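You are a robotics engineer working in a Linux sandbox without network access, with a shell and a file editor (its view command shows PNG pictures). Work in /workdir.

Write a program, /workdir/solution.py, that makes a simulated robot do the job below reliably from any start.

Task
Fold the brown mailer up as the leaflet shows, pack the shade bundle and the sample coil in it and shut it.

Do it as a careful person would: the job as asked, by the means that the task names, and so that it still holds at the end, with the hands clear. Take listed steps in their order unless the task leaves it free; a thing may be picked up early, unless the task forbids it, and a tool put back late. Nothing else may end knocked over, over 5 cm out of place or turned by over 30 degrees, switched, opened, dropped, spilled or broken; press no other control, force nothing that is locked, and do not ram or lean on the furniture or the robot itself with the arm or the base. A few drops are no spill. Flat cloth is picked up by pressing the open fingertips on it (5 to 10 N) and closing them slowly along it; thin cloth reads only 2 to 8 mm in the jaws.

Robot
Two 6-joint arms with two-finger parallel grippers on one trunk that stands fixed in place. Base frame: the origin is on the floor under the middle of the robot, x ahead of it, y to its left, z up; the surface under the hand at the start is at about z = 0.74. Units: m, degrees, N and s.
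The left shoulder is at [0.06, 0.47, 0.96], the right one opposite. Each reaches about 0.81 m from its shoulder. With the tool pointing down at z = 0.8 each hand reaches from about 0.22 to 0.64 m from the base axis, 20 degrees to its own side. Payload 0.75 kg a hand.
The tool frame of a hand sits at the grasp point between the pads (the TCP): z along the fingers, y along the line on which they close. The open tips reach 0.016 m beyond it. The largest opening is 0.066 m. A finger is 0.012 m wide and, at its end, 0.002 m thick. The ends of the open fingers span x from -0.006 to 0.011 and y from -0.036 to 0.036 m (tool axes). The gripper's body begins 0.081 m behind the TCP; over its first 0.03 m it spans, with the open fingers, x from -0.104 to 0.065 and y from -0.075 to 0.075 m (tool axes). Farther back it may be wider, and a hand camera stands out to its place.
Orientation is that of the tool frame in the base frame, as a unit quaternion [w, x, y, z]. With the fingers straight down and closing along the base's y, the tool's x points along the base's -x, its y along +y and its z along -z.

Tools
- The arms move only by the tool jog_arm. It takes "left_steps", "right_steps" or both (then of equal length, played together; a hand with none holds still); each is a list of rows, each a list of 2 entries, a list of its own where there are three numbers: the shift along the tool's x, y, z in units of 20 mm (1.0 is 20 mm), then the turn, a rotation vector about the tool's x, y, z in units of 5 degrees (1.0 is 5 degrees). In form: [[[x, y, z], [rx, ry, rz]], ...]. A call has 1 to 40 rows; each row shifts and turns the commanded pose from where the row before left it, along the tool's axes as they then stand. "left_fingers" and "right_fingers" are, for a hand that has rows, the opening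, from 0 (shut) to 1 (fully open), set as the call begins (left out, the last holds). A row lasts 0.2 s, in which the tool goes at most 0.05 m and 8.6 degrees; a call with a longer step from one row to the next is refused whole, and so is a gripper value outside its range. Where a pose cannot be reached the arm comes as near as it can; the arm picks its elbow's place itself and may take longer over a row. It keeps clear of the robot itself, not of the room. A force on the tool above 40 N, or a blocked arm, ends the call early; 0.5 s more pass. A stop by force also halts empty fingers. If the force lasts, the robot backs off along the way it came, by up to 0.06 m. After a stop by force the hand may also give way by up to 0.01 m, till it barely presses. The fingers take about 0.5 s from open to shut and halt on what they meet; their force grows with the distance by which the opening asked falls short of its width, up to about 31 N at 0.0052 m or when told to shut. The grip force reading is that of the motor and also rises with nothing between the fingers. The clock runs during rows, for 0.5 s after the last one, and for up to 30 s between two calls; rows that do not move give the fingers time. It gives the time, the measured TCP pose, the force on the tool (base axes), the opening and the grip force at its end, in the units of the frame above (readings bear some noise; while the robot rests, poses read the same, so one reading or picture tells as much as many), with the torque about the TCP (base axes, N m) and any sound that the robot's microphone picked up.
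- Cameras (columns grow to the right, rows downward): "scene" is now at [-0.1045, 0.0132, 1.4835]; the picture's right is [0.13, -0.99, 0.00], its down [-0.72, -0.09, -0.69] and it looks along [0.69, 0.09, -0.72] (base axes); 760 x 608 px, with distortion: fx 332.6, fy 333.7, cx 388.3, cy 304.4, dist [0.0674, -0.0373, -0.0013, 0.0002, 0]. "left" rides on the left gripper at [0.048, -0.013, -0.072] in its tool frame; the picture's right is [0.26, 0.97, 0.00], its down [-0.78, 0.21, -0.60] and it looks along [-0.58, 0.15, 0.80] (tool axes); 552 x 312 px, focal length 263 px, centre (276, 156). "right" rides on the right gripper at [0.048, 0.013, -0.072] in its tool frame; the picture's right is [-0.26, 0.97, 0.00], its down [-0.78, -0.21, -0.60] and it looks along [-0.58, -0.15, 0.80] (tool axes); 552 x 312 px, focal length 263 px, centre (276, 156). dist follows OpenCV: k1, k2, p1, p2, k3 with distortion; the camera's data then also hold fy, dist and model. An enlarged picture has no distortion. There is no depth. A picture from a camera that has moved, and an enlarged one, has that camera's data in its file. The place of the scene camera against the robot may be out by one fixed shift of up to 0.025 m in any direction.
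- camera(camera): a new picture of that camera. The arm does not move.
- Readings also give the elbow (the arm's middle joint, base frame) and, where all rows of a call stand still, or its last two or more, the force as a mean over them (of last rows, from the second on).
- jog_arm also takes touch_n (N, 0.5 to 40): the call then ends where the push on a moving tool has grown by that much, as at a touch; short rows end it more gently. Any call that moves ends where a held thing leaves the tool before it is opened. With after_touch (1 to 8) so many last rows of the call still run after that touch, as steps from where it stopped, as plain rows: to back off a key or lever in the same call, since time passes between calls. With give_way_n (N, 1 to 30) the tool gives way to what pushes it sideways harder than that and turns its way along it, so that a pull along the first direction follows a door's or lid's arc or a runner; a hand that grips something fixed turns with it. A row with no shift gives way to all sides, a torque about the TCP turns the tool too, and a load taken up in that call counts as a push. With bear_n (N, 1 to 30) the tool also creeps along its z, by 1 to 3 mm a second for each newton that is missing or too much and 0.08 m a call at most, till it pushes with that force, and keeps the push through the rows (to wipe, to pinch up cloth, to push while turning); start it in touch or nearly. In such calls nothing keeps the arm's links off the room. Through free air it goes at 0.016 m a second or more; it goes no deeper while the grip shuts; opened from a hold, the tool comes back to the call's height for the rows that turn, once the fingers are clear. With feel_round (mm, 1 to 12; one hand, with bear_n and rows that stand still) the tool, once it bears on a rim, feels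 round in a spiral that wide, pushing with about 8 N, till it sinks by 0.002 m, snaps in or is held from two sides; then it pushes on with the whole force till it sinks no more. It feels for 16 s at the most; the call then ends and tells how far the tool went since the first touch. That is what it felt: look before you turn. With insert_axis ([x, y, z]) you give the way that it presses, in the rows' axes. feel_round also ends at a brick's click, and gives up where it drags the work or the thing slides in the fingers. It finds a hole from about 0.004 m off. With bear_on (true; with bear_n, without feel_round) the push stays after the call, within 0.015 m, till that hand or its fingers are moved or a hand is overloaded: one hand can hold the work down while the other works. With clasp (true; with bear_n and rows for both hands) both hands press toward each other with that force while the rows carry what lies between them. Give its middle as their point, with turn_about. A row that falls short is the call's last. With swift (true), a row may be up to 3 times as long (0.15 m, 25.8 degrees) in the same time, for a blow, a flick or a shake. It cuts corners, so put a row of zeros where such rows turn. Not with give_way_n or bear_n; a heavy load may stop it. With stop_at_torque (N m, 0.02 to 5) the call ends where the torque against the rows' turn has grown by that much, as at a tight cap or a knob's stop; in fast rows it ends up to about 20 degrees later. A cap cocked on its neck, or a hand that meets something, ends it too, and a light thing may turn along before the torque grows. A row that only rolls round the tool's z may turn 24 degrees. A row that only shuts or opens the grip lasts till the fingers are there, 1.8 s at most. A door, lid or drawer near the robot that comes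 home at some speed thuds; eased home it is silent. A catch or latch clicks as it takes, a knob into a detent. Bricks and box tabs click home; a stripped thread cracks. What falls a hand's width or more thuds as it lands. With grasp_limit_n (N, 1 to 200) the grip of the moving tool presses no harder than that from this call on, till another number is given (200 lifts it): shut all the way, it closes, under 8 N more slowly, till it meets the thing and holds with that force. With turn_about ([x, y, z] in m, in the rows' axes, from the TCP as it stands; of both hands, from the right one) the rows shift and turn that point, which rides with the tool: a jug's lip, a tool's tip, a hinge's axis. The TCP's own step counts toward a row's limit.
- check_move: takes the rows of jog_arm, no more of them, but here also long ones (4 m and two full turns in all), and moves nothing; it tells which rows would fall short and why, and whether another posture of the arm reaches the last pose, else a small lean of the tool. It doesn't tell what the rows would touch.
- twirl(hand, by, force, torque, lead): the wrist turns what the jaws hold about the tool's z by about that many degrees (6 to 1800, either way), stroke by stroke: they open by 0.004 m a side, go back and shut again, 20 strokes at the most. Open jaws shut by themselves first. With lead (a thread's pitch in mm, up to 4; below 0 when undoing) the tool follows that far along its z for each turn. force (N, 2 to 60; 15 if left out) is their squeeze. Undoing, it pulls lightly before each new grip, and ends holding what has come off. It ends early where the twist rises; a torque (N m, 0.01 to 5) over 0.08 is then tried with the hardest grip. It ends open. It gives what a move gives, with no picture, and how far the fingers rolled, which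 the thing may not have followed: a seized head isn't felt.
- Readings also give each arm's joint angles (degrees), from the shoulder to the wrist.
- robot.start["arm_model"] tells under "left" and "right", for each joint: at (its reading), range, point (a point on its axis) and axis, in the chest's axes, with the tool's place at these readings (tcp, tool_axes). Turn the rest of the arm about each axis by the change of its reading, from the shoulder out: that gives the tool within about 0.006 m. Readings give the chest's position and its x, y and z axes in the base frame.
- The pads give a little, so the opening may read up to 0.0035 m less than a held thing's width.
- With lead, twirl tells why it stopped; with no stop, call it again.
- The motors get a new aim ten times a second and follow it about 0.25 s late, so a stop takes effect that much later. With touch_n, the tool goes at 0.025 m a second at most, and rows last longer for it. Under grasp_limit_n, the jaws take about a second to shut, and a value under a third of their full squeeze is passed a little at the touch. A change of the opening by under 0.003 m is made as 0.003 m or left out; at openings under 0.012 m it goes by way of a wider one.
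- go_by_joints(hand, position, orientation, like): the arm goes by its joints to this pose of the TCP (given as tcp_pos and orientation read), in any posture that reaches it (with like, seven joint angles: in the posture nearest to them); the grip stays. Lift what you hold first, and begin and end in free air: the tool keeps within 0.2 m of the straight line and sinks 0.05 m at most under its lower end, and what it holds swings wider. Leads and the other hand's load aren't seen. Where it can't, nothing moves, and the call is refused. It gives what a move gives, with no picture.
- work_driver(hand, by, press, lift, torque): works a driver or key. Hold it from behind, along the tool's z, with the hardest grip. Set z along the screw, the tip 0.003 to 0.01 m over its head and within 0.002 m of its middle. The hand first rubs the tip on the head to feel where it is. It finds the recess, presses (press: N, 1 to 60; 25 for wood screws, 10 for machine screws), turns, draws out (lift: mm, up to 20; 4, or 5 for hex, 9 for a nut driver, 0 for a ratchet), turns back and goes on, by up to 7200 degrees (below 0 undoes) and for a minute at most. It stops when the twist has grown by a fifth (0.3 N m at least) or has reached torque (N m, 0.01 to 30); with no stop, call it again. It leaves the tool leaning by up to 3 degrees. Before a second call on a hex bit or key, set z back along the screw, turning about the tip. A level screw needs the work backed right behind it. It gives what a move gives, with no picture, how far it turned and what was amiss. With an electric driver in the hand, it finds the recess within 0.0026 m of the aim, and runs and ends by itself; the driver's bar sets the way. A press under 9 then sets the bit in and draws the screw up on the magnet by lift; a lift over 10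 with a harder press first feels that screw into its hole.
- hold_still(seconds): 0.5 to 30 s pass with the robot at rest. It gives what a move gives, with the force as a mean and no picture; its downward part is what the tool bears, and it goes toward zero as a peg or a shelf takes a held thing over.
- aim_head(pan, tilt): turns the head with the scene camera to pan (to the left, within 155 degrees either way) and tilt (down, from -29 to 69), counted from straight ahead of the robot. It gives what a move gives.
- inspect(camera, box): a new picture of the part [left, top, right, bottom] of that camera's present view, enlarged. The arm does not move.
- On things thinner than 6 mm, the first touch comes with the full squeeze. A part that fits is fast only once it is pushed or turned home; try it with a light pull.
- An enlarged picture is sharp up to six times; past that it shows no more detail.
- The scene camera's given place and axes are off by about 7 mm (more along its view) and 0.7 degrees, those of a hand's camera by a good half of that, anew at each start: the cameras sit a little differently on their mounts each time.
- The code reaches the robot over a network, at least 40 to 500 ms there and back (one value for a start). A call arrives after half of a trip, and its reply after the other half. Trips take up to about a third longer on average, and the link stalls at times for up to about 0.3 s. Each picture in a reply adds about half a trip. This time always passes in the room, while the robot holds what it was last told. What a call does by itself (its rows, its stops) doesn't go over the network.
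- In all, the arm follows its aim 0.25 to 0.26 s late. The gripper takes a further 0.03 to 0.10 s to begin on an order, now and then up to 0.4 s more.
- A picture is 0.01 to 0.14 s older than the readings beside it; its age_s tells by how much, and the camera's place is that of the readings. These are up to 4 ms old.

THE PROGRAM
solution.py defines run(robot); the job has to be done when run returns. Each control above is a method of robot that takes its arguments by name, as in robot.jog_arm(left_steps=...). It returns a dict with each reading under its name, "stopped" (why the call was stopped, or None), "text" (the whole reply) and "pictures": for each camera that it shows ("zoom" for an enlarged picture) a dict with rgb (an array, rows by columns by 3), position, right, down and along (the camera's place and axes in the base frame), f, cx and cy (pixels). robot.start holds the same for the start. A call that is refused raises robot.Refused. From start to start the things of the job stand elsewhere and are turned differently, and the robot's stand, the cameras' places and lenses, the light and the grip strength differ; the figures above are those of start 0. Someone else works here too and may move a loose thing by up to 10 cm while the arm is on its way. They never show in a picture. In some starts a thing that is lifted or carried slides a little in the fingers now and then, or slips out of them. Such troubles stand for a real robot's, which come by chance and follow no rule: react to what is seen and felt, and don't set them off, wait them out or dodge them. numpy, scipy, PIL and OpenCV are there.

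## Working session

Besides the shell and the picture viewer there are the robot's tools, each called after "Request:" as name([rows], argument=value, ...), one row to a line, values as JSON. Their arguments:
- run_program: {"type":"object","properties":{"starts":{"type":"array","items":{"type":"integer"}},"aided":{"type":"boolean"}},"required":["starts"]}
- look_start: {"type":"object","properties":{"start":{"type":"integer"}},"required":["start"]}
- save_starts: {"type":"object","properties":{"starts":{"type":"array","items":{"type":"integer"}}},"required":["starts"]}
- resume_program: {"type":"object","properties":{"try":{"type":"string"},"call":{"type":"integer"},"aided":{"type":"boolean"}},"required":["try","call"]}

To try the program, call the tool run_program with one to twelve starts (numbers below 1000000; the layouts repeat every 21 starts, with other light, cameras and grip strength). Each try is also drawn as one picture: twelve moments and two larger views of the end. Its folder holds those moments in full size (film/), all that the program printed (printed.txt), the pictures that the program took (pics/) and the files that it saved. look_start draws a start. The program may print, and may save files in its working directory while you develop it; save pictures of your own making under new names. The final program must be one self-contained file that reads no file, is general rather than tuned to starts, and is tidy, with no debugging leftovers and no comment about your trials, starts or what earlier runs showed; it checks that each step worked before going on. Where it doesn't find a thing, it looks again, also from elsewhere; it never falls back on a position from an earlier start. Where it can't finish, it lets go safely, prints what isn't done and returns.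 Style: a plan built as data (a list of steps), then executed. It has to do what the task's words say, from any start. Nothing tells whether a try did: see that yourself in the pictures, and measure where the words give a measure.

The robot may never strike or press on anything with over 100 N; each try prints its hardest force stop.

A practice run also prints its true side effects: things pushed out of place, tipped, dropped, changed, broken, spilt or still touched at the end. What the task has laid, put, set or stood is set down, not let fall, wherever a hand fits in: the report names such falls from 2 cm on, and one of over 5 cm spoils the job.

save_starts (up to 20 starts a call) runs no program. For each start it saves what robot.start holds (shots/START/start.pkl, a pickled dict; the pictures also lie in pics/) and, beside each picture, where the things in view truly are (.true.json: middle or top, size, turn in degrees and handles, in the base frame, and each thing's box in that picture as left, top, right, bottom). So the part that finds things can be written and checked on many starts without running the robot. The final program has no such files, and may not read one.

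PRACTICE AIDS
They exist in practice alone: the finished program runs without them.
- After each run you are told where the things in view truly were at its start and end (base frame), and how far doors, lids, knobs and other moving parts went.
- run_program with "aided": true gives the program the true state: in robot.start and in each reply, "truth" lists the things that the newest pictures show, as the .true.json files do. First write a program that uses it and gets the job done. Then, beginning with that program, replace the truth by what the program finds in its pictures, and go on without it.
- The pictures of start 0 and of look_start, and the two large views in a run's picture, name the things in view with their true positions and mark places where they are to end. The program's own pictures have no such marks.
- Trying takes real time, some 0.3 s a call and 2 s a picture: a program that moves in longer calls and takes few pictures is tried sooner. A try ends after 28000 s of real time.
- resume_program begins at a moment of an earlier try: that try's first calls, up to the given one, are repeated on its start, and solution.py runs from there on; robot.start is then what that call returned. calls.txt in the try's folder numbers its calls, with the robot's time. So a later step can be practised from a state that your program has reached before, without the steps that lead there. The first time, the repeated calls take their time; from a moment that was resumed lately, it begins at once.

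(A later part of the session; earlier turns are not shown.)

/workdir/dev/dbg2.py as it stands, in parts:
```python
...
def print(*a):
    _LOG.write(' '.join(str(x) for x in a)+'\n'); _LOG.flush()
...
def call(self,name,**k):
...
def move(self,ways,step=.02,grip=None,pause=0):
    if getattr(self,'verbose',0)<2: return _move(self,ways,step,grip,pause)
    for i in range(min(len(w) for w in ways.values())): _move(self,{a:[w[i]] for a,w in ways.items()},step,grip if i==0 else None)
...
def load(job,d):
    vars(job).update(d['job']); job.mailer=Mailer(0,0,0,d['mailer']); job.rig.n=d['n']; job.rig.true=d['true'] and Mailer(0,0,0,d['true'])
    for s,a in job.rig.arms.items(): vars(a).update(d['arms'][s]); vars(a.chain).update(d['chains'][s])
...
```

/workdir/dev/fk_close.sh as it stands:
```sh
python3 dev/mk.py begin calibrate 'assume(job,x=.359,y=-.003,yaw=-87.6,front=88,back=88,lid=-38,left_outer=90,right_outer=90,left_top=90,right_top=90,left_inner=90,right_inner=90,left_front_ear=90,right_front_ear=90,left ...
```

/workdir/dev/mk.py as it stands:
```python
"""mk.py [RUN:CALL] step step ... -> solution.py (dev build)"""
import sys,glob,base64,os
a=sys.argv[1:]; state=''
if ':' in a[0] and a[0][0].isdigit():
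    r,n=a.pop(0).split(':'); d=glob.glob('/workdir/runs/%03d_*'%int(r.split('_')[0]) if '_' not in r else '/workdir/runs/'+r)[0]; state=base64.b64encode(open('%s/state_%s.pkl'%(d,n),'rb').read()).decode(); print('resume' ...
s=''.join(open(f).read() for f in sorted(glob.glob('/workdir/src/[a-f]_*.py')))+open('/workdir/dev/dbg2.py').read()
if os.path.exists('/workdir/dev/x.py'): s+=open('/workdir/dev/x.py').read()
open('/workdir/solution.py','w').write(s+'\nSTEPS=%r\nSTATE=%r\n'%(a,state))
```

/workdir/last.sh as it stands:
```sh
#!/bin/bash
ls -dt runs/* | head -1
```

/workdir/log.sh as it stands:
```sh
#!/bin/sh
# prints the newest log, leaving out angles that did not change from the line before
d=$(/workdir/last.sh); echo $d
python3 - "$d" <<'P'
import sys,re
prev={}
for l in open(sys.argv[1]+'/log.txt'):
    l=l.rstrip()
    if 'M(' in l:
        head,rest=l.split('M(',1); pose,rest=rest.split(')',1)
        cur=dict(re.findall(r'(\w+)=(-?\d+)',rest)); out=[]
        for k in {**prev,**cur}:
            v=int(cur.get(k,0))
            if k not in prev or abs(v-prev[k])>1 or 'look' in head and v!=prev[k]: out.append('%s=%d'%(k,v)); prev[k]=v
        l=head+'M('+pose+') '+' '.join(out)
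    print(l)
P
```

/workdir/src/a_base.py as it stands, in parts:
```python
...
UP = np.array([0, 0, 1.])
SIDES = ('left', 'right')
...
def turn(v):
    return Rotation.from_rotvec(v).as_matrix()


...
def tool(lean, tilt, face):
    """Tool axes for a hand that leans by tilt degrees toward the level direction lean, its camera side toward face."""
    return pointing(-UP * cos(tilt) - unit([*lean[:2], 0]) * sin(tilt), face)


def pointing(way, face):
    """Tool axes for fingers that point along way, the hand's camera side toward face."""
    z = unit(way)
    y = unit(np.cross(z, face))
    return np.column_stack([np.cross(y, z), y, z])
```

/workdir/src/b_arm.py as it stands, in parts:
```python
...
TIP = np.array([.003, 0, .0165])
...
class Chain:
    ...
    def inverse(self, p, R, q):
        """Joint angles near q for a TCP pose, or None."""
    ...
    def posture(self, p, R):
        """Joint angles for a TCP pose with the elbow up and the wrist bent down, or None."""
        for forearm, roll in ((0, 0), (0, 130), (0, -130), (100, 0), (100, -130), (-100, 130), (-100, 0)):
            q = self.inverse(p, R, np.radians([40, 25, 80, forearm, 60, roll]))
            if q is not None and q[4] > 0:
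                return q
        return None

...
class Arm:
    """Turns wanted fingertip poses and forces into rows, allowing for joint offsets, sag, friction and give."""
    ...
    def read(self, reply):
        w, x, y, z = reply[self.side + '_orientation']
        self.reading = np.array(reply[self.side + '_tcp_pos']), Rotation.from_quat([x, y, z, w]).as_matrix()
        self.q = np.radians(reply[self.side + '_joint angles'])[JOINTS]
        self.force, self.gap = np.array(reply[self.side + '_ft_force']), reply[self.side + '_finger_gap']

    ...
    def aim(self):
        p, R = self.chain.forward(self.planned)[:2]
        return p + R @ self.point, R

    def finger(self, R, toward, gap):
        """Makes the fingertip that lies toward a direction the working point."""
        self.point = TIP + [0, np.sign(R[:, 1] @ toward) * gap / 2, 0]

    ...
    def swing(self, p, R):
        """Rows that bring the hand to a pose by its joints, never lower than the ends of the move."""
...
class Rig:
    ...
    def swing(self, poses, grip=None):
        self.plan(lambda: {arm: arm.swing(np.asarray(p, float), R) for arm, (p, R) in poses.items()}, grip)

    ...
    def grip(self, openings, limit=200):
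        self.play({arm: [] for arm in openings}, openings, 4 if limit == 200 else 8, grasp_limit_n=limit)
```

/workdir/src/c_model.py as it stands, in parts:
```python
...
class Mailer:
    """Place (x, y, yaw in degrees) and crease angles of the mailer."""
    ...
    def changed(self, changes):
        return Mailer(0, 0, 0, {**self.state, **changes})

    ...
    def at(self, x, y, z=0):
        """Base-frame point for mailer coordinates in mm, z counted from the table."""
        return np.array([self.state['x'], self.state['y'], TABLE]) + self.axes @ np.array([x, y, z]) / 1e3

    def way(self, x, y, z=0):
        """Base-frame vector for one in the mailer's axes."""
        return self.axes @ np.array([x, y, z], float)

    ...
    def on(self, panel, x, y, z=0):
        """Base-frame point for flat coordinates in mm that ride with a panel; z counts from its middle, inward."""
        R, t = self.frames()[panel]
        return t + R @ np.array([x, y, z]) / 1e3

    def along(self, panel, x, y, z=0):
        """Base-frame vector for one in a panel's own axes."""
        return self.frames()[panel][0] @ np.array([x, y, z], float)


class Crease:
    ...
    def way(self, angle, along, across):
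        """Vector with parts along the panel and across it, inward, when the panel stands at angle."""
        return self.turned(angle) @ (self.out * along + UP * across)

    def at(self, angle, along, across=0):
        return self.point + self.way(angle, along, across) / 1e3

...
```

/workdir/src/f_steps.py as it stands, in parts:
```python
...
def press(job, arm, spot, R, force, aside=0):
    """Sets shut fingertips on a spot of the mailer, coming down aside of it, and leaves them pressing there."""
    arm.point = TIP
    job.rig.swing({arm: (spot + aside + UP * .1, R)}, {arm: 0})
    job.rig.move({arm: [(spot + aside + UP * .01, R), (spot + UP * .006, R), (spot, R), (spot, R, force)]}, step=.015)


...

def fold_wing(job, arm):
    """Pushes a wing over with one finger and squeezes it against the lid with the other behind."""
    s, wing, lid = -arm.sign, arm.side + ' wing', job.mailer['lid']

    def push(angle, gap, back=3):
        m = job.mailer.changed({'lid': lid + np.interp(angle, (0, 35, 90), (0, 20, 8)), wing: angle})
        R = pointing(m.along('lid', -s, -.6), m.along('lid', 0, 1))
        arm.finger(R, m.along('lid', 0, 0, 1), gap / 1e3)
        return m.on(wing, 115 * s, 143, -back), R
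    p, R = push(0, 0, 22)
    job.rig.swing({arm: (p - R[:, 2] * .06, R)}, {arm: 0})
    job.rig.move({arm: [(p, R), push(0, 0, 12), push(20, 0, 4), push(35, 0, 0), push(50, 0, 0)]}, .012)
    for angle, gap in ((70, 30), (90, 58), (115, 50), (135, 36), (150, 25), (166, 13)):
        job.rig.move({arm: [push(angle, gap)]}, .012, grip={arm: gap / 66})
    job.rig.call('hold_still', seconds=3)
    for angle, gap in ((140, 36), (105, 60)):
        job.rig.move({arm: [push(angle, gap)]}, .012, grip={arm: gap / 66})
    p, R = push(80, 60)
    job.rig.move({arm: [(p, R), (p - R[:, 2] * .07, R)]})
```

Request:
resume_program(try="runs/061_start2", call=236, aided=true)

```text
start 2: the program ran to its end; ended at 689 s after 18 calls; force stops 0; side effects: mailer front is still touched; picture: runs/062_start2/film.png
truly, at the start (base frame, m): brown mailer middle [0.341, -0.035, 0.741], turned -90.0 degrees; shade bundle middle [0.622, -0.321, 0.748], turned -50.0 degrees; brown mailer inside top [0.345, -0.035, 0.743], turned -90.0 degrees; sample coil middle [0.448, 0.323, 0.749], turned 30.0 degrees; brown mailer right inner wall middle [0.342, -0.223, 0.741], turned to -0.0 degrees (shut 90.0, open 0.0); brown mailer right wall top middle [0.342, -0.191, 0.741], turned to -0.0 degrees (shut 90.0, open 0.0); brown mailer right outer wall middle [0.342, -0.158, 0.741], turned to -0.0 degrees (shut 90.0, open 0.0); brown mailer right back ear middle [0.421, -0.147, 0.741], turned to 0.0 degrees (shut 90.0, open 0.0); brown mailer left wall top middle [0.341, 0.121, 0.741], turned to -0.0 degrees (shut 90.0, open 0.0); brown mailer right front ear middle [0.262, -0.147, 0.741], turned to -0.0 degrees (shut 90.0, open 0.0); brown mailer left inner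 wall middle [0.341, 0.153, 0.741], turned to -0.0 degrees (shut 90.0, open 0.0); brown mailer left outer wall middle [0.341, 0.088, 0.741], turned to -0.0 degrees (shut 90.0, open 0.0); brown mailer left front ear middle [0.262, 0.077, 0.741], turned to -0.0 degrees (shut 90.0, open 0.0); brown mailer left back ear middle [0.421, 0.078, 0.741], turned to 0.0 degrees (shut 90.0, open 0.0); brown mailer right lid wing middle [0.502, -0.138, 0.741], turned to 0.0 degrees (shut 90.0, open 0.0); brown mailer back wall middle [0.423, -0.035, 0.741], turned to -0.0 degrees (shut 90.0, open 0.0)
truly, at the end (base frame, m): brown mailer middle [0.346, -0.005, 0.742], turned -91.0 degrees; shade bundle middle [0.347, -0.008, 0.752], turned -90.0 degrees; brown mailer inside top [0.35, -0.005, 0.743], turned -91.0 degrees; sample coil middle [0.349, 0.0, 0.769], turned -152.0 degrees; brown mailer front wall middle [0.295, -0.005, 0.771], turned to 90.0 degrees (shut 90.0, open 0.0); brown mailer left inner wall middle [0.348, 0.081, 0.772], turned to 91.2 degrees (shut 90.0, open 0.0); brown mailer left wall top middle [0.347, 0.085, 0.801], turned to 88.1 degrees (shut 90.0, open 0.0); brown mailer left outer wall middle [0.348, 0.088, 0.772], turned to 89.5 degrees (shut 90.0, open 0.0); brown mailer right lid wing middle [0.404, -0.109, 0.851], turned to 17.6 degrees (shut 90.0, open 0.0); brown mailer back wall middle [0.397, -0.006, 0.772], turned to 90.9 degrees (shut 90.0, open 0.0); brown mailer right wall top middle [0.344, -0.096, 0.801], turned to 89.1 degrees (shut 90.0, open 0.0); brown mailer left lid wing middle [0.413, 0.097, 0.849], turned to 0.1 degrees (shut 90.0, open 0.0); brown mailer lid middle [0.412, -0.006, 0.849], turned to -19.0 degrees (shut 90.0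, open 0.0); brown mailer right front ear middle [0.316, -0.095, 0.77], turned to 89.4 degrees (shut 90.0, open 0.0); brown mailer right inner wall middle [0.345, -0.092, 0.772], turned to 90.2 degrees (shut 90.0, open 0.0); brown mailer right outer wall middle [0.345, -0.099, 0.772], turned to 89.5 degrees (shut 90.0, open 0.0)
truly, parts that move: brown mailer right inner wall turns from 90 (shut) to 0 (open) degrees: -0 at the start, -0 to 90.2 on the way, 90.2 at the end; brown mailer right wall top turns from 90 (shut) to 0 (open) degrees: -0 at the start, -0 to 89.3 on the way, 89.1 at the end; brown mailer right outer wall turns from 90 (shut) to 0 (open) degrees: -0 at the start, -0 to 89.5 on the way, 89.5 at the end; brown mailer right back ear turns from 90 (shut) to 0 (open) degrees: 0 at the start, 0 to 0 on the way, 0 at the end; brown mailer left wall top turns from 90 (shut) to 0 (open) degrees: -0 at the start, -0 to 88.3 on the way, 88.1 at the end; brown mailer right front ear turns from 90 (shut) to 0 (open) degrees: -0 at the start, -0 to 89.5 on the way, 89.4 at the end; brown mailer left inner wall turns from 90 (shut) to 0 (open) degrees: -0 at the start, -0 to 91.2 on the way, 91.2 at the end; brown mailer left outer wall turns from 90 (shut) to 0 (open) degrees: -0 at the start, -0 to 89.5 on the way, 89.5 at the end
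```

```bash
cd /workdir; ./log.sh; ls $(./last.sh)/pics
```

```text
runs/062_start2
== fold_wing(job,job.right)
[237] r [167 106 98] e[0 0 0] F[ 0 -7 3] M(357,-1,-86.9) F=89 B=90 Lid=-36 T=62 Lfe=89 Lbe=89 Lo=90 Lt=88 Li=91 Rfe=89 Rbe=89 Ro=90 Rt=89 Ri=90 Rw=-1
[238] r [115 88 74] e[ 0 -1 1] F[0 0 2] M(357,-1,-86.9) 
[239] r [116 80 79] e[ 0 0 -1] F[-1 6 -3] M(357,-1,-86.9) 
[240] r [116 62 93] e[2 3 0] F[-1 6 -3] M(357,-1,-87.2 t3) F=91 Lid=-26 Rw=10
[241] r [114 51 97] e[5 7 0] F[ 1 7 -3] M(356,-1,-87.2 t3) Lid=-20 Rw=20
[242] r [109 46 99] e[6 6 0] F[ 5 -3 2] M(356,-1,-87.2 t3) Rw=26
[243] r [103 46 101] e[ 7 5 -1] F[ 4 -5 0] M(355,-1,-87.5 t4) Lid=-22 Rw=36
[244] r [ 94 48 104] e[ 9 8 -1] F[ 6 -5 2] M(355,-1,-86.9 t4) Lid=-16 Rw=29
[245] r [ 86 54 103] e[14 13 -1] F[ 7 -2 2] M(355,0,-86.9 t4) Rw=25
[246] r [ 73 59 100] e[11 11 -1] F[ 6 -2 2] M(354,0,-86.9 t3) Rw=22
[247] r [66 63 98] e[ 9 10 0] F[ 6 -3 1] M(354,0,-87.2 t3) Lid=-18
[248] r [58 68 94] e[5 6 0] F[ 5 -3 2] M(353,0,-87.2 t3) 
[250] r [ 58 58 100] e[3 4 0] F[-3 7 -4] M(351,-3,-89.1 t4) Lid=-10 Rw=18
[251] r [ 71 55 105] e[1 3 1] F[-4 6 -4] M(348,-5,-90.3 t3) Lid=-8
[252] r [ 83 56 104] e[0 2 1] F[-3 6 -3] M(346,-6,-90.9 t2) Lid=-11
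[253] r [143 75 135] e[ 0 1 -1] F[-3 4 -3] M(346,-5,-90.9 t1) Lid=-19
   saved 253
== look
[254] look M(346,-5,-90.9 t1) F=90 B=91
   saved 254
293_zoom.json
293_zoom.png
311_zoom.json
311_zoom.png
```

```bash
cd /workdir; python3 - <<'E'
s=open('src/f_steps.py').read()
a=s.index('def fold_wing(job, arm):')
s=s[:a]+'''def fold_wing(job, arm):
    """Takes a wing by its corner and rolls it over."""
    s, wing, arm.point = -arm.sign, arm.side + ' wing', TIP

    def hold(angle, depth=0):
        m = job.mailer.changed({wing: angle})
        R = pointing(m.along(wing, -s, -1), m.along(wing, -s, 1))
        return m.on(wing, 116 * s, 170) + R[:, 2] * depth, R
    start = job.mailer[wing]
    job.rig.swing({arm: hold(start, -.06)}, {arm: .7})
    job.rig.move({arm: [hold(start)]})
    job.rig.grip({arm: 0})
    job.rig.move({arm: [hold(t) for t in np.linspace(start, 130, 9)]}, pause=10)
    job.rig.move({arm: [hold(t) for t in (110, 90, 70)]})
    job.rig.move({arm: [hold(70), hold(70, -.05)]}, grip={arm: .3}, pause=1)


def crease_wing(job, arm):
    """Squeezes a wing flat against the lid, so that it springs back no farther than upright."""
    m, s = job.mailer, -arm.sign
    R, arm.point = pointing(m.along('lid', -s, -.45), m.along('lid', 0, 1)), TIP

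    def spot(x, z=3):
        return m.on('lid', x * s, 162 + .45 * (x - 45), z)
    job.rig.move({arm: [(spot(150, 30), arm.aim[1]), (spot(150), R)]}, grip={arm: .85})
    job.rig.move({arm: [(spot(100, 4) - m.along('lid', 0, .015), R), (spot(70, 4), R, m.way(-3 * s, 0)), (spot(45), R, m.way(-2 * s, 0))]}, .012)
    job.rig.move({arm: [(spot(45), R)]}, grip={arm: 0}, pause=5)
    print(arm.gap)
    job.rig.grip({arm: .85})
    job.rig.move({arm: [(spot(70), R), (spot(150), R)]})

'''
open('src/f_steps.py','w').write(s)
E
sh dev/fk_close.sh 'hold_box(job,job.left)' 'assume(job,tuck=60)' 'fold_wing(job,job.right)' 'assume(job,right_wing=68)' 'crease_wing(job,job.right)'
python3 dev/mk.py 61:236 'fold_wing(job,job.right)!' look 'crease_wing(job,job.right)!!' look
```

```text
== hold_box(job,job.left)
    J5l=21@35 ~F_l=-2@34 ~Lfe_l=6@33 ~Li_l=5@33 ~Lo_l=2@33 ~Lt_l=2@33
== assume(job,tuck=60)
    
== fold_wing(job,job.right)
Traceback (most recent call last):
  File "solution.py", line 1015, in run
  File "<string>", line 1, in <module>
  File "solution.py", line 924, in fold_wing
  File "solution.py", line 984, in move
  File "solution.py", line 269, in move
  File "solution.py", line 252, in plan
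  File "solution.py", line 267, in make
  File "solution.py", line 183, in line
Trouble: the right arm cannot follow its path

resume runs/061_start2 236
```

```bash
cd /workdir; cat > dev/k1.py <<'E'
import pickle,glob
exec(''.join(open(f).read() for f in sorted(glob.glob('/workdir/src/[a-c]_*.py'))))
np.set_printoptions(precision=0,suppress=True,linewidth=200)
S=pickle.load(open('/workdir/shots/2/start.pkl','rb'))
arms={s:Arm(S,s) for s in SIDES}
def track(arm,poses):
    q=None;out=[]
    for p,R in poses:
        q=arm.chain.posture(p-R@TIP,R) if q is None else arm.chain.inverse(p-R@TIP,R,q)
        if q is None: out.append(None); break
        out.append(np.degrees(q))
    return out
E
cat > /tmp/k.py <<'E'
exec(open('/workdir/dev/k1.py').read())
M=Mailer(.36,0,-90,{'front':90,'back':90,'lid':-37,'tuck':60})
arm=arms['right'];s=1
for cone in (.6,1,1.7,3,100):
  for f in (1,-1):
    P=[]
    for t in range(0,141,5):
        m=M.changed({'right wing':t}); P.append((m.on('right wing',116,170),pointing(m.along('right wing',-s,-cone),f*m.along('right wing',-s*cone,1))))
    o=track(arm,P); print(cone,f,len(o)*5-5,*[x for x in o[::7]],o[-2] if len(o)>1 else '')
E
python3 /tmp/k.py
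```

```text
0.6 1 60 [20. 45. 85. 71. 74. 93.] [ 30.  25. 106.  66.  38. 121.] [ 40.  21. 105.  30.  26. 172.]
0.6 -1 125 [ 20.  45.  84.  71.  74. -85.] [ 30.  25. 104.  64.  39. -57.] [47. 23. 98. -4. 33. 36.] [ 57.  41.  65. -25.  75.  74.] [ 58.  57.  37. -28.  99.  78.]
1 1 55 [ 23.  47.  74.  56.  79. 107.] [ 31.  30.  92.  44.  53. 142.] [ 36.  27.  92.  29.  48. 168.]
1 -1 120 [ 23.  47.  72.  56.  80. -72.] [ 31.  31.  90.  43.  54. -37.] [43. 29. 84.  7. 53. 24.] [ 52.  46.  54. -12.  85.  65.] [ 53.  56.  36. -15.  99.  71.]
1.7 1 55 [ 26.  52.  58.  43.  90. 118.] [ 32.  38.  75.  32.  72. 154.] [ 36.  36.  75.  24.  70. 173.]
1.7 -1 115 [ 26.  53.  56.  43.  90. -61.] [ 32.  39.  72.  32.  73. -26.] [41. 38. 67. 13. 74. 20.] [47. 54. 37.  0. 99. 60.] [ 48.  60.  27.  -1. 106.  64.]
3 1 50 [ 29.  59.  41.  35. 102. 126.] [ 33.  47.  57.  27.  90. 160.] [ 35.  46.  57.  24.  89. 171.]
3 -1 105 [ 29.  61.  37.  35. 103. -53.] [ 33.  49.  54.  27.  91. -20.] [39. 49. 49. 17. 93. 20.] None [ 43.  64.  20.  11. 112.  55.]
100 1 0 None 
100 -1 0 None 
```

```bash
cd /workdir; python3 - <<'E'
s=open('src/f_steps.py').read()
s=s.replace("R = pointing(m.along(wing, -s, -1), m.along(wing, -s, 1))","R = pointing(m.along(wing, -s, -.5), m.along(wing, 0, -1))")
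s=s.replace("return m.on(wing, 116 * s, 170) + R[:, 2] * depth, R","return m.on(wing, 112 * s, 162) + R[:, 2] * depth, R")
s=s.replace("np.linspace(start, 130, 9)","np.linspace(start, 122, 9)").replace("for t in (110, 90, 70)]","for t in (105, 85, 65)]").replace("[hold(70), hold(70, -.05)]","[hold(65), hold(65, -.05)]")
s=s.replace("pointing(m.along('lid', -s, -.45), m.along('lid', 0, 1)), TIP","pointing(m.along('lid', -s, -.45), m.along('lid', 0, -1)), TIP")
open('src/f_steps.py','w').write(s)
E
sh dev/fk_close.sh 'hold_box(job,job.left)' 'assume(job,tuck=60)' 'fold_wing(job,job.right)' 'assume(job,right_wing=65)' 'crease_wing(job,job.right)'
python3 dev/mk.py 61:236 'fold_wing(job,job.right)!' look 'crease_wing(job,job.right)!!' look
```

```text
== hold_box(job,job.left)
    J5l=21@35 ~F_l=-2@34 ~Lfe_l=6@33 ~Li_l=5@33 ~Lo_l=2@33 ~Lt_l=2@33
== assume(job,tuck=60)
    
== fold_wing(job,job.right)
    J5l=21@36 J5r=24@39 hands=33@39 leafR=-9@36 lim2r=10@39 ~F_l=-1@36 ~Lfe_l=6@36 ~Li_l=5@36 ~Lo_l=2@36 ~Lt_l=2@36 ~Rw_r=-4@39 ~T_r=9@39
== assume(job,right_wing=65)
    
== crease_wing(job,job.right)
0.0
    J5l=21@42 leafR=-15@46 lim2r=18@43 ~F_l=-1@42 ~Lfe_l=6@42 ~Li_l=5@42 ~Lid_r=-3@44 ~Lo_l=2@42 ~Lt_l=2@42 ~Rw_r=-12@43 ~T_r=1@44
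resume runs/061_start2 236
```

Request:
resume_program(try="runs/061_start2", call=236, aided=true)

```text
start 2: the program ran to its end; ended at 703 s after 18 calls; force stops 0; side effects: mailer front is still touched; picture: runs/063_start2/film.png
truly, at the start (base frame, m): brown mailer middle [0.341, -0.035, 0.741], turned -90.0 degrees; shade bundle middle [0.622, -0.321, 0.748], turned -50.0 degrees; brown mailer inside top [0.345, -0.035, 0.743], turned -90.0 degrees; sample coil middle [0.448, 0.323, 0.749], turned 30.0 degrees; brown mailer right inner wall middle [0.342, -0.223, 0.741], turned to -0.0 degrees (shut 90.0, open 0.0); brown mailer right wall top middle [0.342, -0.191, 0.741], turned to -0.0 degrees (shut 90.0, open 0.0); brown mailer right outer wall middle [0.342, -0.158, 0.741], turned to -0.0 degrees (shut 90.0, open 0.0); brown mailer right back ear middle [0.421, -0.147, 0.741], turned to 0.0 degrees (shut 90.0, open 0.0); brown mailer left wall top middle [0.341, 0.121, 0.741], turned to -0.0 degrees (shut 90.0, open 0.0); brown mailer right front ear middle [0.262, -0.147, 0.741], turned to -0.0 degrees (shut 90.0, open 0.0); brown mailer left inner wall middle [0.341, 0.153, 0.741], turned to -0.0 degrees (shut 90.0, open 0.0); brown mailer left outer wall middle [0.341, 0.088, 0.741], turned to -0.0 degrees (shut 90.0, open 0.0); brown mailer left front ear middle [0.262, 0.077, 0.741], turned to -0.0 degrees (shut 90.0, open 0.0); brown mailer left back ear middle [0.421, 0.078, 0.741], turned to 0.0 degrees (shut 90.0, open 0.0); brown mailer right lid wing middle [0.502, -0.138, 0.741], turned to 0.0 degrees (shut 90.0, open 0.0); brown mailer back wall middle [0.423, -0.035, 0.741], turned to -0.0 degrees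 (shut 90.0, open 0.0)
truly, at the end (base frame, m): brown mailer middle [0.354, -0.001, 0.742], turned -88.0 degrees; shade bundle middle [0.356, -0.004, 0.752], turned -87.0 degrees; brown mailer inside top [0.358, -0.001, 0.743], turned -88.0 degrees; sample coil middle [0.357, 0.004, 0.769], turned -149.0 degrees; brown mailer left front ear middle [0.321, 0.088, 0.77], turned to 89.4 degrees (shut 90.0, open 0.0); brown mailer front wall middle [0.302, -0.003, 0.771], turned to 89.1 degrees (shut 90.0, open 0.0); brown mailer left inner wall middle [0.351, 0.085, 0.772], turned to 91.2 degrees (shut 90.0, open 0.0); brown mailer left wall top middle [0.351, 0.089, 0.801], turned to 88.1 degrees (shut 90.0, open 0.0); brown mailer left outer wall middle [0.351, 0.092, 0.771], turned to 89.5 degrees (shut 90.0, open 0.0); brown mailer right lid wing middle [0.428, -0.08, 0.852], turned to 90.4 degrees (shut 90.0, open 0.0); brown mailer back wall middle [0.406, 0.001, 0.771], turned to 89.5 degrees (shut 90.0, open 0.0); brown mailer right front ear middle [0.328, -0.092, 0.77], turned to 89.4 degrees (shut 90.0, open 0.0); brown mailer right inner wall middle [0.358, -0.087, 0.772], turned to 90.3 degrees (shut 90.0, open 0.0); brown mailer right wall top middle [0.358, -0.091, 0.801], turned to 89.0 degrees (shut 90.0, open 0.0); brown mailer left lid wing middle [0.436, 0.106, 0.837], turned to 0.1 degrees (shut 90.0, open 0.0); brown mailer lid middle [0.44, 0.002, 0.837], turned to -42.3 degrees (shut 90.0, open 0.0)
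truly, parts that move: brown mailer right inner wall turns from 90 (shut) to 0 (open) degrees: -0 at the start, -0 to 90.3 on the way, 90.3 at the end; brown mailer right wall top turns from 90 (shut) to 0 (open) degrees: -0 at the start, -0 to 89.3 on the way, 89 at the end; brown mailer right outer wall turns from 90 (shut) to 0 (open) degrees: -0 at the start, -0 to 89.5 on the way, 89.5 at the end; brown mailer right back ear turns from 90 (shut) to 0 (open) degrees: 0 at the start, 0 to 0 on the way, 0 at the end; brown mailer left wall top turns from 90 (shut) to 0 (open) degrees: -0 at the start, -0 to 88.3 on the way, 88.1 at the end; brown mailer right front ear turns from 90 (shut) to 0 (open) degrees: -0 at the start, -0 to 89.4 on the way, 89.4 at the end; brown mailer left inner wall turns from 90 (shut) to 0 (open) degrees: -0 at the start, -0 to 91.2 on the way, 91.2 at the end; brown mailer left outer wall turns from 90 (shut) to 0 (open) degrees: -0 at the start, -0 to 89.5 on the way, 89.5 at the end
```

```bash
cd /workdir; ./log.sh; ls $(./last.sh)/pics
```

```text
runs/063_start2
== fold_wing(job,job.right)
[237] r [166 98 122] e[ 0 -1 0] F[ 0 -6 2] M(357,-1,-87.0) F=89 B=90 Lid=-36 T=62 Lfe=89 Lbe=89 Lo=90 Lt=88 Li=91 Rfe=89 Rbe=89 Ro=90 Rt=89 Ri=90 Rw=-1
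[238] r [112 81 101] e[-1 -2 0] F[ 1 -3 2] M(357,-1,-86.9) 
[239] r [112 81 101] e[-1 -1 0] F[ 2 -4 2] M(357,-1,-86.9) 
[240] r [ 67 60 115] e[-1 -2 -1] F[10 -7 0] M(357,0,-86.6) Rw=122
[241] r [ 67 60 115] e[-1 -2 -1] F[ 9 -6 0] M(357,0,-86.6) 
[242] r [ 94 60 119] e[-2 -1 1] F[-6 5 -2] M(356,0,-86.9 t1) Rw=65
[243] r [115 43 160] e[0 1 0] F[-4 3 -2] M(356,0,-87.0 t1) 
   saved 243
== look
[244] look M(356,0,-87.0 t1) Lid=-37
   saved 244
== crease_wing(job,job.right)
[245] r [152 89 157] e[2 0 0] F[ 3 -5 0] M(356,0,-87.0) 
[246] r [150 109 140] e[ 0 0 -1] F[ 1 -6 2] M(356,0,-87.0) 
[247] r [100 86 112] e[0 0 1] F[0 2 1] M(356,0,-86.9) Rw=67
[248] r [ 64 81 113] e[-6 -6 0] F[ 4 -6 2] M(356,0,-86.9) Lid=-42 Rw=119
[249] r [ 40 76 104] e[-5 -5 1] F[ 4 -6 4] M(356,0,-86.9) Rw=130
[250] r [ 38 78 103] e[-5 -4 0] F[-2 -2 1] M(355,-1,-87.8 t1) Lid=-38 Rw=172
0.0084
[251] r [ 43 84 103] e[0 0 0] F[ 1 -2 1] M(354,-1,-87.8) Lid=-41 Rw=144
[252] r [ 69 93 112] e[1 2 0] F[-2 7 -3] M(354,-1,-87.8) Lid=-45 Rw=116
[253] r [148 114 140] e[ 1 0 -1] F[-1 0 -3] M(354,-1,-88.0) Lid=-42 Rw=90
   saved 253
== look
[254] look M(354,-1,-88.0) 
   saved 254
294_zoom.json
294_zoom.png
302_zoom.json
302_zoom.png
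313_zoom.json
313_zoom.png
```

```bash
cd /workdir
python3 - <<'E'
s=open('src/f_steps.py').read()
s=s.replace("(spot(70, 4), R, m.way(-3 * s, 0)), (spot(45), R, m.way(-2 * s, 0))]","(spot(70, 4), R, m.way(-1.5 * s, 0)), (spot(47), R, m.way(-s, 0))]")
s=s.replace("""[(spot(45), R)]}, grip={arm: 0}, pause=5)
    print(arm.gap)
""","""[(spot(47), R)]}, grip={arm: 0}, pause=5)
    print(arm.gap)
    job.rig.call('hold_still', seconds=15)
""")
s+='''
def steady_box(job, arm):
    """Presses on the top of a side wall, leaving room for the lid."""
    m, s = job.mailer, -arm.sign
    press(job, arm, m.at(89 * s, 10, 62), tool(m.way(s, 0), 42, m.way(0, -1)), -18 * UP)


def shut_lid(job, arm):
    """Draws the lid down with one finger while the other turns the tuck flap in behind the front wall."""
    m, s = job.mailer, -arm.sign

    def hand(tilt):
        return turn(m.way(1, 0) * np.radians(tilt)) @ tool(m.way(s, 0), 15, m.way(s, 0))

    def on_lid(lid, depth, back=0):
        return m.changed({'lid': lid}).on('lid', 10 * s, 210 - depth, -1.4 - back)

    def behind(lid, back=0):
        return on_lid(lid, 0) + m.way(0, 1 + back, -17) / 1e3, hand(0)

    def straddle(lid, tuck, force=0):
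        far, k = on_lid(lid, 36), m.changed({'lid': lid, 'tuck': tuck})
        _, y, z = (far - k.on('tuck', 10 * s, 246, -1.4)) @ m.axes
        R, gap = hand(np.degrees(np.arctan2(z, y))), min(np.hypot(y, z), .066)
        arm.finger(R, m.way(0, 1), gap)
        job.rig.move({arm: [(far, R, k.along('lid', 0, 0, force))]}, .01, grip={arm: gap / .066})
    start = m['lid']
    p, R = behind(start, 14)
    arm.finger(R, m.way(0, 1), .066)
    job.rig.swing({arm: (p - R[:, 2] * .085, R)}, {arm: 1})
    job.rig.move({arm: [(p, R), *[behind(t) for t in np.linspace(start, 0, 5)],
                        *[(on_lid(t, 16), hand(min(0, 5 - t / 4)), m.changed({'lid': t}).along('lid', 0, 0, 2)) for t in (10, 20, 30, 40, 50)],
                        (on_lid(50, 28), hand(-8), -3 * UP)]}, .012)
    for lid, tuck in ((50, 66), (50, 80), (50, 94), (50, 108), (52, 120), (60, 119), (68, 117), (69, 104)):
        straddle(lid, tuck, 2)
    R = hand(0)
    arm.finger(R, m.way(0, 1), .066)
    job.rig.move({arm: [(on_lid(70, 36), R, -5 * UP)]}, .01, grip={arm: 1})
    job.rig.move({arm: [(on_lid(80, 36), R, -8 * UP), (on_lid(90, 36), R, -12 * UP), (on_lid(92, 36), R, -20 * UP)]}, .005, pause=5)

'''
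open('src/f_steps.py','w').write(s)
E
sh dev/fk_close.sh 'hold_box(job,job.right)' 'assume(job,tuck=60,right_wing=95)' 'fold_wing(job,job.left)' 'assume(job,left_wing=65)' 'crease_wing(job,job.left)' 'assume(job,left_wing=95)' 'let_go(job,job.right)' 'steady_box(job,job.right)' 'shut_lid(job,job.left)'
python3 dev/mk.py 63:244 'crease_wing(job,job.right)' 'let_go(job,job.left)' park look 'hold_box(job,job.right)' 'fold_wing(job,job.left)' look 'crease_wing(job,job.left)!' 'let_go(job,job.right)' park look
```

```text
== hold_box(job,job.right)
    ~F_r=-2@34 ~Rfe_r=6@33 ~Ri_r=5@33 ~Ro_r=2@33 ~Rt_r=2@33
== assume(job,tuck=60,right_wing=95)
    
== fold_wing(job,job.left)
    J5l=21@39 hands=33@39 leafL=13@36 lim2l=7@39 ~F_r=-1@36 ~Lw_l=-4@39 ~Rfe_r=6@36 ~Ri_r=5@36 ~Ro_r=2@36 ~Rt_r=2@36 ~T_l=9@39
== assume(job,left_wing=65)
    
== crease_wing(job,job.left)
0.0
    leafL=6@47 lim2l=21@43 ~F_r=-1@42 ~Lid_l=-3@44 ~Lw_l=-11@43 ~Rfe_r=6@42 ~Ri_r=5@42 ~Ro_r=2@42 ~Rt_r=2@42 ~T_l=1@44
== assume(job,left_wing=95)
    
== let_go(job,job.right)
    leafL=6@48 ~Rfe_r=6@48 ~Ri_r=5@48 ~Ro_r=2@48 ~Rt_r=2@48
== steady_box(job,job.right)
    leafL=6@50 ~Rbe_r=9@51 ~Ri_r=3@51 ~Ro_r=-1@51 ~Rt_r=-1@51
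== shut_lid(job,job.left)
    hands=35@63 leafL=9@52 lim2l=19@53 ~F_l=5@61 ~Lid_l=-3@53 ~Lw_l=4@52 ~Rbe_r=9@52 ~Ri_r=3@52 ~Ro_r=-1@52 ~Rt_r=-1@52 ~T_l=-8@53
resume runs/063_start2 244
```

Request:
resume_program(try="runs/063_start2", call=244, aided=true)

```text
start 2: the program ran to its end; ended at 805 s after 33 calls; force stops 0; side effects: none; picture: runs/064_start2/film.png
truly, at the start (base frame, m): brown mailer middle [0.341, -0.035, 0.741], turned -90.0 degrees; shade bundle middle [0.622, -0.321, 0.748], turned -50.0 degrees; brown mailer inside top [0.345, -0.035, 0.743], turned -90.0 degrees; sample coil middle [0.448, 0.323, 0.749], turned 30.0 degrees; brown mailer right inner wall middle [0.342, -0.223, 0.741], turned to -0.0 degrees (shut 90.0, open 0.0); brown mailer right wall top middle [0.342, -0.191, 0.741], turned to -0.0 degrees (shut 90.0, open 0.0); brown mailer right outer wall middle [0.342, -0.158, 0.741], turned to -0.0 degrees (shut 90.0, open 0.0); brown mailer right back ear middle [0.421, -0.147, 0.741], turned to 0.0 degrees (shut 90.0, open 0.0); brown mailer left wall top middle [0.341, 0.121, 0.741], turned to -0.0 degrees (shut 90.0, open 0.0); brown mailer right front ear middle [0.262, -0.147, 0.741], turned to -0.0 degrees (shut 90.0, open 0.0); brown mailer left inner wall middle [0.341, 0.153, 0.741], turned to -0.0 degrees (shut 90.0, open 0.0); brown mailer left outer wall middle [0.341, 0.088, 0.741], turned to -0.0 degrees (shut 90.0, open 0.0); brown mailer left front ear middle [0.262, 0.077, 0.741], turned to -0.0 degrees (shut 90.0, open 0.0); brown mailer left back ear middle [0.421, 0.078, 0.741], turned to 0.0 degrees (shut 90.0, open 0.0); brown mailer right lid wing middle [0.502, -0.138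, 0.741], turned to 0.0 degrees (shut 90.0, open 0.0); brown mailer back wall middle [0.423, -0.035, 0.741], turned to -0.0 degrees (shut 90.0, open 0.0)
truly, at the end (base frame, m): brown mailer middle [0.353, -0.003, 0.741], turned -88.0 degrees; shade bundle middle [0.354, -0.005, 0.751], turned -88.0 degrees; brown mailer inside top [0.357, -0.003, 0.743], turned -88.0 degrees; sample coil middle [0.356, 0.003, 0.769], turned -150.0 degrees; brown mailer right wall top middle [0.355, -0.093, 0.801], turned to 89.6 degrees (shut 90.0, open 0.0); brown mailer right lid wing middle [0.426, -0.078, 0.852], turned to 103.4 degrees (shut 90.0, open 0.0); brown mailer left lid wing middle [0.421, 0.076, 0.852], turned to 103.5 degrees (shut 90.0, open 0.0); brown mailer left wall top middle [0.35, 0.087, 0.801], turned to 89.0 degrees (shut 90.0, open 0.0); brown mailer right outer wall middle [0.355, -0.097, 0.771], turned to 89.5 degrees (shut 90.0, open 0.0); brown mailer right front ear middle [0.326, -0.094, 0.77], turned to 89.4 degrees (shut 90.0, open 0.0); brown mailer right inner wall middle [0.355, -0.089, 0.772], turned to 89.7 degrees (shut 90.0, open 0.0); brown mailer left outer wall middle [0.35, 0.09, 0.771], turned to 89.5 degrees (shut 90.0, open 0.0); brown mailer left front ear middle [0.321, 0.086, 0.77], turned to 89.4 degrees (shut 90.0, open 0.0); brown mailer left inner wall middle [0.35, 0.083, 0.772], turned to 90.3 degrees (shut 90.0, open 0.0); brown mailer tuck flap middle [0.463, 0.0, 0.898], turned to 62.4 degrees (shut 90.0, open 0.0); brown mailer lid middle [0.439, -0.001, 0.837], turned to -41.7 degrees (shut 90.0, open 0.0)
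truly, parts that move: brown mailer right inner wall turns from 90 (shut) to 0 (open) degrees: -0 at the start, -0 to 90.6 on the way, 89.7 at the end; brown mailer right wall top turns from 90 (shut) to 0 (open) degrees: -0 at the start, -0 to 89.6 on the way, 89.6 at the end; brown mailer right outer wall turns from 90 (shut) to 0 (open) degrees: -0 at the start, -0 to 89.5 on the way, 89.5 at the end; brown mailer right back ear turns from 90 (shut) to 0 (open) degrees: 0 at the start, 0 to 0 on the way, 0 at the end; brown mailer left wall top turns from 90 (shut) to 0 (open) degrees: -0 at the start, -0 to 89.3 on the way, 89 at the end; brown mailer right front ear turns from 90 (shut) to 0 (open) degrees: -0 at the start, -0 to 89.4 on the way, 89.4 at the end; brown mailer left inner wall turns from 90 (shut) to 0 (open) degrees: -0 at the start, -0 to 91.2 on the way, 90.3 at the end; brown mailer left outer wall turns from 90 (shut) to 0 (open) degrees: -0 at the start, -0 to 89.5 on the way, 89.5 at the end
```

```bash
cd /workdir; ./log.sh; ls $(./last.sh)/pics
```

```text
runs/064_start2
== crease_wing(job,job.right)
0.0081
   saved 250
== let_go(job,job.left)
   saved 252
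== park
   saved 253
== look
[254] look M(355,0,-88.2) F=89 B=90 Lid=-41 T=62 Lfe=89 Lbe=89 Lo=90 Lt=89 Li=90 Rfe=89 Rbe=89 Ro=90 Rt=89 Ri=90 Rw=104
   saved 254
== hold_box(job,job.right)
   saved 259
== fold_wing(job,job.left)
   saved 266
== look
[267] look M(353,-1,-89.0) B=89 Lid=-42 Lw=65
   saved 267
== crease_wing(job,job.left)
[268] l [-152 119 133] e[-1 0 -1] F[-2 -5 2] M(353,-2,-88.8) 
[269] l [-49 86 101] e[-1 0 0] F[-5 -5 3] M(353,-2,-88.8) Lw=141
[270] l [-47 86 101] e[1 0 1] F[-2 -5 2] M(353,-2,-88.8) Lid=-44 Lw=172
0.0067
[272] l [-48 89 101] e[0 2 0] F[ 0 -1 1] M(352,-2,-88.8) Lw=143
[273] l [-153 121 133] e[-2 2 -1] F[ 2 6 -4] M(352,-2,-88.8) Lid=-42 Lw=104
   saved 273
== let_go(job,job.right)
   saved 275
== park
   saved 276
== look
[277] look M(353,-3,-88.5) Rt=90 Rw=103
   saved 277
303_zoom.json
303_zoom.png
314_zoom.json
314_zoom.png
328_zoom.json
328_zoom.png
339_zoom.json
339_zoom.png
```

```bash
cd /workdir; sed -i "s/job.rig.call('hold_still', seconds=15)/job.rig.call('hold_still', seconds=2.5)/" src/f_steps.py; python3 dev/mk.py 64:277 'steady_box(job,job.right)!' 'shut_lid(job,job.left)!!' 'snap(job)' 'withdraw(job,job.left)!' 'withdraw(job,job.right)!' park look
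```

```text
resume runs/064_start2 277
```

Request:
resume_program(try="runs/064_start2", call=277, aided=true)

```text
start 2: the program ran to its end; ended at 854 s after 26 calls; force stops 1, the hardest at 49 N; side effects: mailer lid is still touched; mailer flap is still touched; mailer right roll is still touched; picture: runs/065_start2/film.png
truly, at the start (base frame, m): brown mailer middle [0.341, -0.035, 0.741], turned -90.0 degrees; shade bundle middle [0.622, -0.321, 0.748], turned -50.0 degrees; brown mailer inside top [0.345, -0.035, 0.743], turned -90.0 degrees; sample coil middle [0.448, 0.323, 0.749], turned 30.0 degrees; brown mailer right inner wall middle [0.342, -0.223, 0.741], turned to -0.0 degrees (shut 90.0, open 0.0); brown mailer right wall top middle [0.342, -0.191, 0.741], turned to -0.0 degrees (shut 90.0, open 0.0); brown mailer right outer wall middle [0.342, -0.158, 0.741], turned to -0.0 degrees (shut 90.0, open 0.0); brown mailer right back ear middle [0.421, -0.147, 0.741], turned to 0.0 degrees (shut 90.0, open 0.0); brown mailer left wall top middle [0.341, 0.121, 0.741], turned to -0.0 degrees (shut 90.0, open 0.0); brown mailer right front ear middle [0.262, -0.147, 0.741], turned to -0.0 degrees (shut 90.0, open 0.0); brown mailer left inner wall middle [0.341, 0.153, 0.741], turned to -0.0 degrees (shut 90.0, open 0.0); brown mailer left outer wall middle [0.341, 0.088, 0.741], turned to -0.0 degrees (shut 90.0, open 0.0); brown mailer left front ear middle [0.262, 0.077, 0.741], turned to -0.0 degrees (shut 90.0, open 0.0); brown mailer left back ear middle [0.421, 0.078, 0.741], turned to 0.0 degrees (shut 90.0, open 0.0); brown mailer right lid wing middle [0.502, -0.138, 0.741], turned to 0.0 degrees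 (shut 90.0, open 0.0); brown mailer back wall middle [0.423, -0.035, 0.741], turned to -0.0 degrees (shut 90.0, open 0.0)
truly, at the end (base frame, m): brown mailer middle [0.353, -0.004, 0.741], turned -89.0 degrees; shade bundle middle [0.354, -0.006, 0.751], turned -88.0 degrees; brown mailer inside top [0.357, -0.003, 0.743], turned -89.0 degrees; sample coil middle [0.356, 0.002, 0.769], turned -150.0 degrees; brown mailer tuck flap middle [0.331, -0.004, 0.87], turned to 93.6 degrees (shut 90.0, open 0.0); brown mailer right wall top middle [0.355, -0.094, 0.8], turned to 94.7 degrees (shut 90.0, open 0.0); brown mailer right lid wing middle [0.363, -0.08, 0.832], turned to 103.2 degrees (shut 90.0, open 0.0); brown mailer lid middle [0.378, -0.003, 0.843], turned to 32.5 degrees (shut 90.0, open 0.0); brown mailer right outer wall middle [0.355, -0.097, 0.771], turned to 89.5 degrees (shut 90.0, open 0.0); brown mailer right inner wall middle [0.355, -0.09, 0.771], turned to 84.6 degrees (shut 90.0, open 0.0); brown mailer right front ear middle [0.326, -0.094, 0.77], turned to 89.4 degrees (shut 90.0, open 0.0); brown mailer left lid wing middle [0.359, 0.074, 0.832], turned to 103.2 degrees (shut 90.0, open 0.0); brown mailer front wall middle [0.301, -0.005, 0.771], turned to 89.4 degrees (shut 90.0, open 0.0); brown mailer left wall top middle [0.35, 0.087, 0.801], turned to 88.7 degrees (shut 90.0, open 0.0); brown mailer back wall middle [0.405, -0.002, 0.771], turned to 89.5 degrees (shut 90.0, open 0.0); brown mailer left inner wall middle [0.351, 0.083, 0.772], turned to 90.6 degrees (shut 90.0, open 0.0)
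truly, parts that move: brown mailer right inner wall turns from 90 (shut) to 0 (open) degrees: -0 at the start, -0 to 90.6 on the way, 84.6 at the end; brown mailer right wall top turns from 90 (shut) to 0 (open) degrees: -0 at the start, -0 to 94.7 on the way, 94.7 at the end; brown mailer right outer wall turns from 90 (shut) to 0 (open) degrees: -0 at the start, -0 to 89.8 on the way, 89.5 at the end; brown mailer right back ear turns from 90 (shut) to 0 (open) degrees: 0 at the start, 0 to 0 on the way, 0 at the end; brown mailer left wall top turns from 90 (shut) to 0 (open) degrees: -0 at the start, -0 to 89 on the way, 88.7 at the end; brown mailer right front ear turns from 90 (shut) to 0 (open) degrees: -0 at the start, -0 to 89.5 on the way, 89.4 at the end; brown mailer left inner wall turns from 90 (shut) to 0 (open) degrees: -0 at the start, -0 to 91.2 on the way, 90.6 at the end; brown mailer left outer wall turns from 90 (shut) to 0 (open) degrees: -0 at the start, -0 to 89.5 on the way, 89.5 at the end
```

```bash
cd /workdir; ./log.sh; ls $(./last.sh)/pics
```

```text
runs/065_start2
== steady_box(job,job.right)
[278] r [ 89 8 162] e[ 0 -1 0] F[ 2 -4 1] M(353,-3,-88.0) F=89 B=89 Lid=-42 T=62 Lfe=89 Lbe=89 Lo=90 Lt=89 Li=90 Lw=104 Rfe=89 Rbe=89 Ro=90 Rt=90 Ri=90 Rw=103
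[279] r [87 8 62] e[-2 -1 0] F[ 0 0 15] M(353,-3,-88.0) Rt=93 Ri=86
   saved 279
== shut_lid(job,job.left)
[280] l [-32 135 197] e[-1 -1 -1] F[-5 -6 -1] M(353,-3,-88.0) 
[281] l [ -9 136 116] e[0 0 0] F[0 1 2] M(353,-3,-88.0) 
[282] l [ -9 122 115] e[ 0 1 -1] F[ 8 8 -1] M(353,-3,-88.0) 
[283] l [-10 109 126] e[-1 1 -1] F[ 9 8 -1] M(353,-3,-88.0) Lid=-35
[284] l [-11 93 136] e[-2 2 0] F[ 7 8 -1] M(353,-3,-88.0) Lid=-26
[285] l [-12 79 141] e[-3 5 0] F[8 7 0] M(353,-3,-88.0) B=91 Lid=-19
[286] l [-13 62 143] e[-3 6 0] F[ 7 6 -1] M(353,-3,-88.0) Lid=-8
[287] l [-10 40 142] e[-1 0 -1] F[7 7 0] M(353,-3,-88.0) Lid=6
[288] l [-10 26 139] e[ 0 0 -1] F[6 5 0] M(353,-3,-88.0) Lid=16
[289] l [-10 13 135] e[0 0 1] F[5 5 0] M(353,-3,-88.0) Lid=25
[290] l [-10 2 127] e[0 1 1] F[1 2 2] M(352,-3,-88.0) Lid=35
[291] l [-10 -8 118] e[0 1 2] F[-1 1 5] M(352,-3,-88.0) Lid=45 Rt=95
[292] l [-11 0 109] e[-1 0 1] F[-5 -4 3] M(352,-3,-88.0) 
[293] l [-10 3 104] e[ 0 -3 1] F[-6 -4 3] M(352,-3,-88.0) Lid=48 T=67
[294] l [ -9 2 102] e[ 1 -5 -1] F[6 4 0] M(352,-3,-88.0) Lid=50 T=79
[295] l [ -8 -1 103] e[ 2 -7 0] F[5 3 1] M(352,-3,-88.0) T=89
[296] l [ -7 -3 102] e[ 3 -9 -1] F[4 0 1] M(352,-3,-88.0) Lid=54 T=99
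[297] l [ -7 -7 100] e[ 3 -10 -2] F[4 0 2] M(353,-3,-88.0) Lid=56 T=112
[298] l [-6 -9 95] e[ 4 -7 1] F[ 1 -2 5] M(353,-3,-89.0) Lid=60 T=114
[299] l [ -6 -11 88] e[ 4 -5 2] F[ 0 -1 4] M(353,-3,-89.0) Lid=67
[300] l [ -7 -10 87] e[ 3 -3 2] F[ 1 0 -1] M(353,-3,-89.0) T=105
[301] l [ -7 19 111] e[ 3 25 27] F[-5 2 16] M(353,-3,-89.0) Lid=31 T=92
[302] l [ -7 18 110] e[ 3 29 37] F[-6 3 34] M(353,-3,-89.0) 
  [303] stopped in row 3 (left hand): the force on the tool passed its limit at 49 N (the readings are from after the stop); the commanded pose is now the measured one
[303] l [ -8 21 111] e[ 3 32 48] F[1 0 0] M(353,-4,-89.0) B=89 Lid=33
or a,w in ways.items()},step,grip if i==0 else None)
                                                        ~~~~~^^^^^^^^^^^^^^^^^^^^^^^^^^^^^^^^^^^^^^^^^^^^^^^^^^^^^^^^^^^^^^^^^^^^^
  File "solution.py", line 269, in move
    self.plan(make, grip, pause)
    ~~~~~~~~~^^^^^^^^^^^^^^^^^^^
  File "solution.py", line 257, in plan
    self.play(rows, grip or {}, pause)
    ~~~~~~~~~^^^^^^^^^^^^^^^^^^^^^^^^^
  File "solution.py", line 246, in play
    raise Trouble(f'a move was stopped: {stopped}')
<run_path>.Trouble: a move was stopped: stopped in row 3 (left hand): the force on the tool passed its limit at 49 N (the readings are from after the stop); the commanded pose is now the measured one

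340_zoom.json
340_zoom.png
```

```bash
cd /workdir; python3 - <<'E'
s=open('src/f_steps.py').read()
s=s.replace("""job.rig.move({arm: [(far, R, k.along('lid', 0, 0, force))]}, .01, grip={arm: gap / .066})""","""job.rig.move({arm: [(far, R, m.way(0, (tuck - 70) / 40, -2.5))]}, .01, grip={arm: gap / .066})""")
s=s.replace("def straddle(lid, tuck, force=0):","def straddle(lid, tuck):")
a=s.index("    for lid, tuck in ((50, 66)")
s=s[:a]+'''    for lid, tuck in ((50, 66), (50, 80), (50, 94), (50, 106), (52, 118), (60, 118), (68, 117)):
        straddle(lid, tuck)
    R = hand(0)
    job.rig.move({arm: [(on_lid(72, 36), hand(18), -5 * UP), (on_lid(76, 36), R, -6 * UP)]}, .01)
    arm.finger(R, m.way(0, 1), .06)
    job.rig.move({arm: [(on_lid(78, 30), R, -6 * UP)]}, .01, grip={arm: .06 / .066})
    job.rig.move({arm: [(on_lid(84, 30), R, -8 * UP), (on_lid(90, 30), R, -12 * UP), (on_lid(92, 30), R, -20 * UP)]}, .005, pause=5)

'''
s=s.replace("on('lid', 10 * s, 210 - depth","on('lid', 0, 210 - depth").replace("k.on('tuck', 10 * s, 246","k.on('tuck', 0, 246")
s=s.replace("press(job, arm, m.at(89 * s, 10, 62)","press(job, arm, m.at(91 * s, 10, 62)")
open('src/f_steps.py','w').write(s)
E
python3 dev/mk.py 64:277 'steady_box(job,job.right)!' 'shut_lid(job,job.left)!!' 'snap(job)' 'withdraw(job,job.left)!' 'withdraw(job,job.right)!' park look
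```

```text
resume runs/064_start2 277
```

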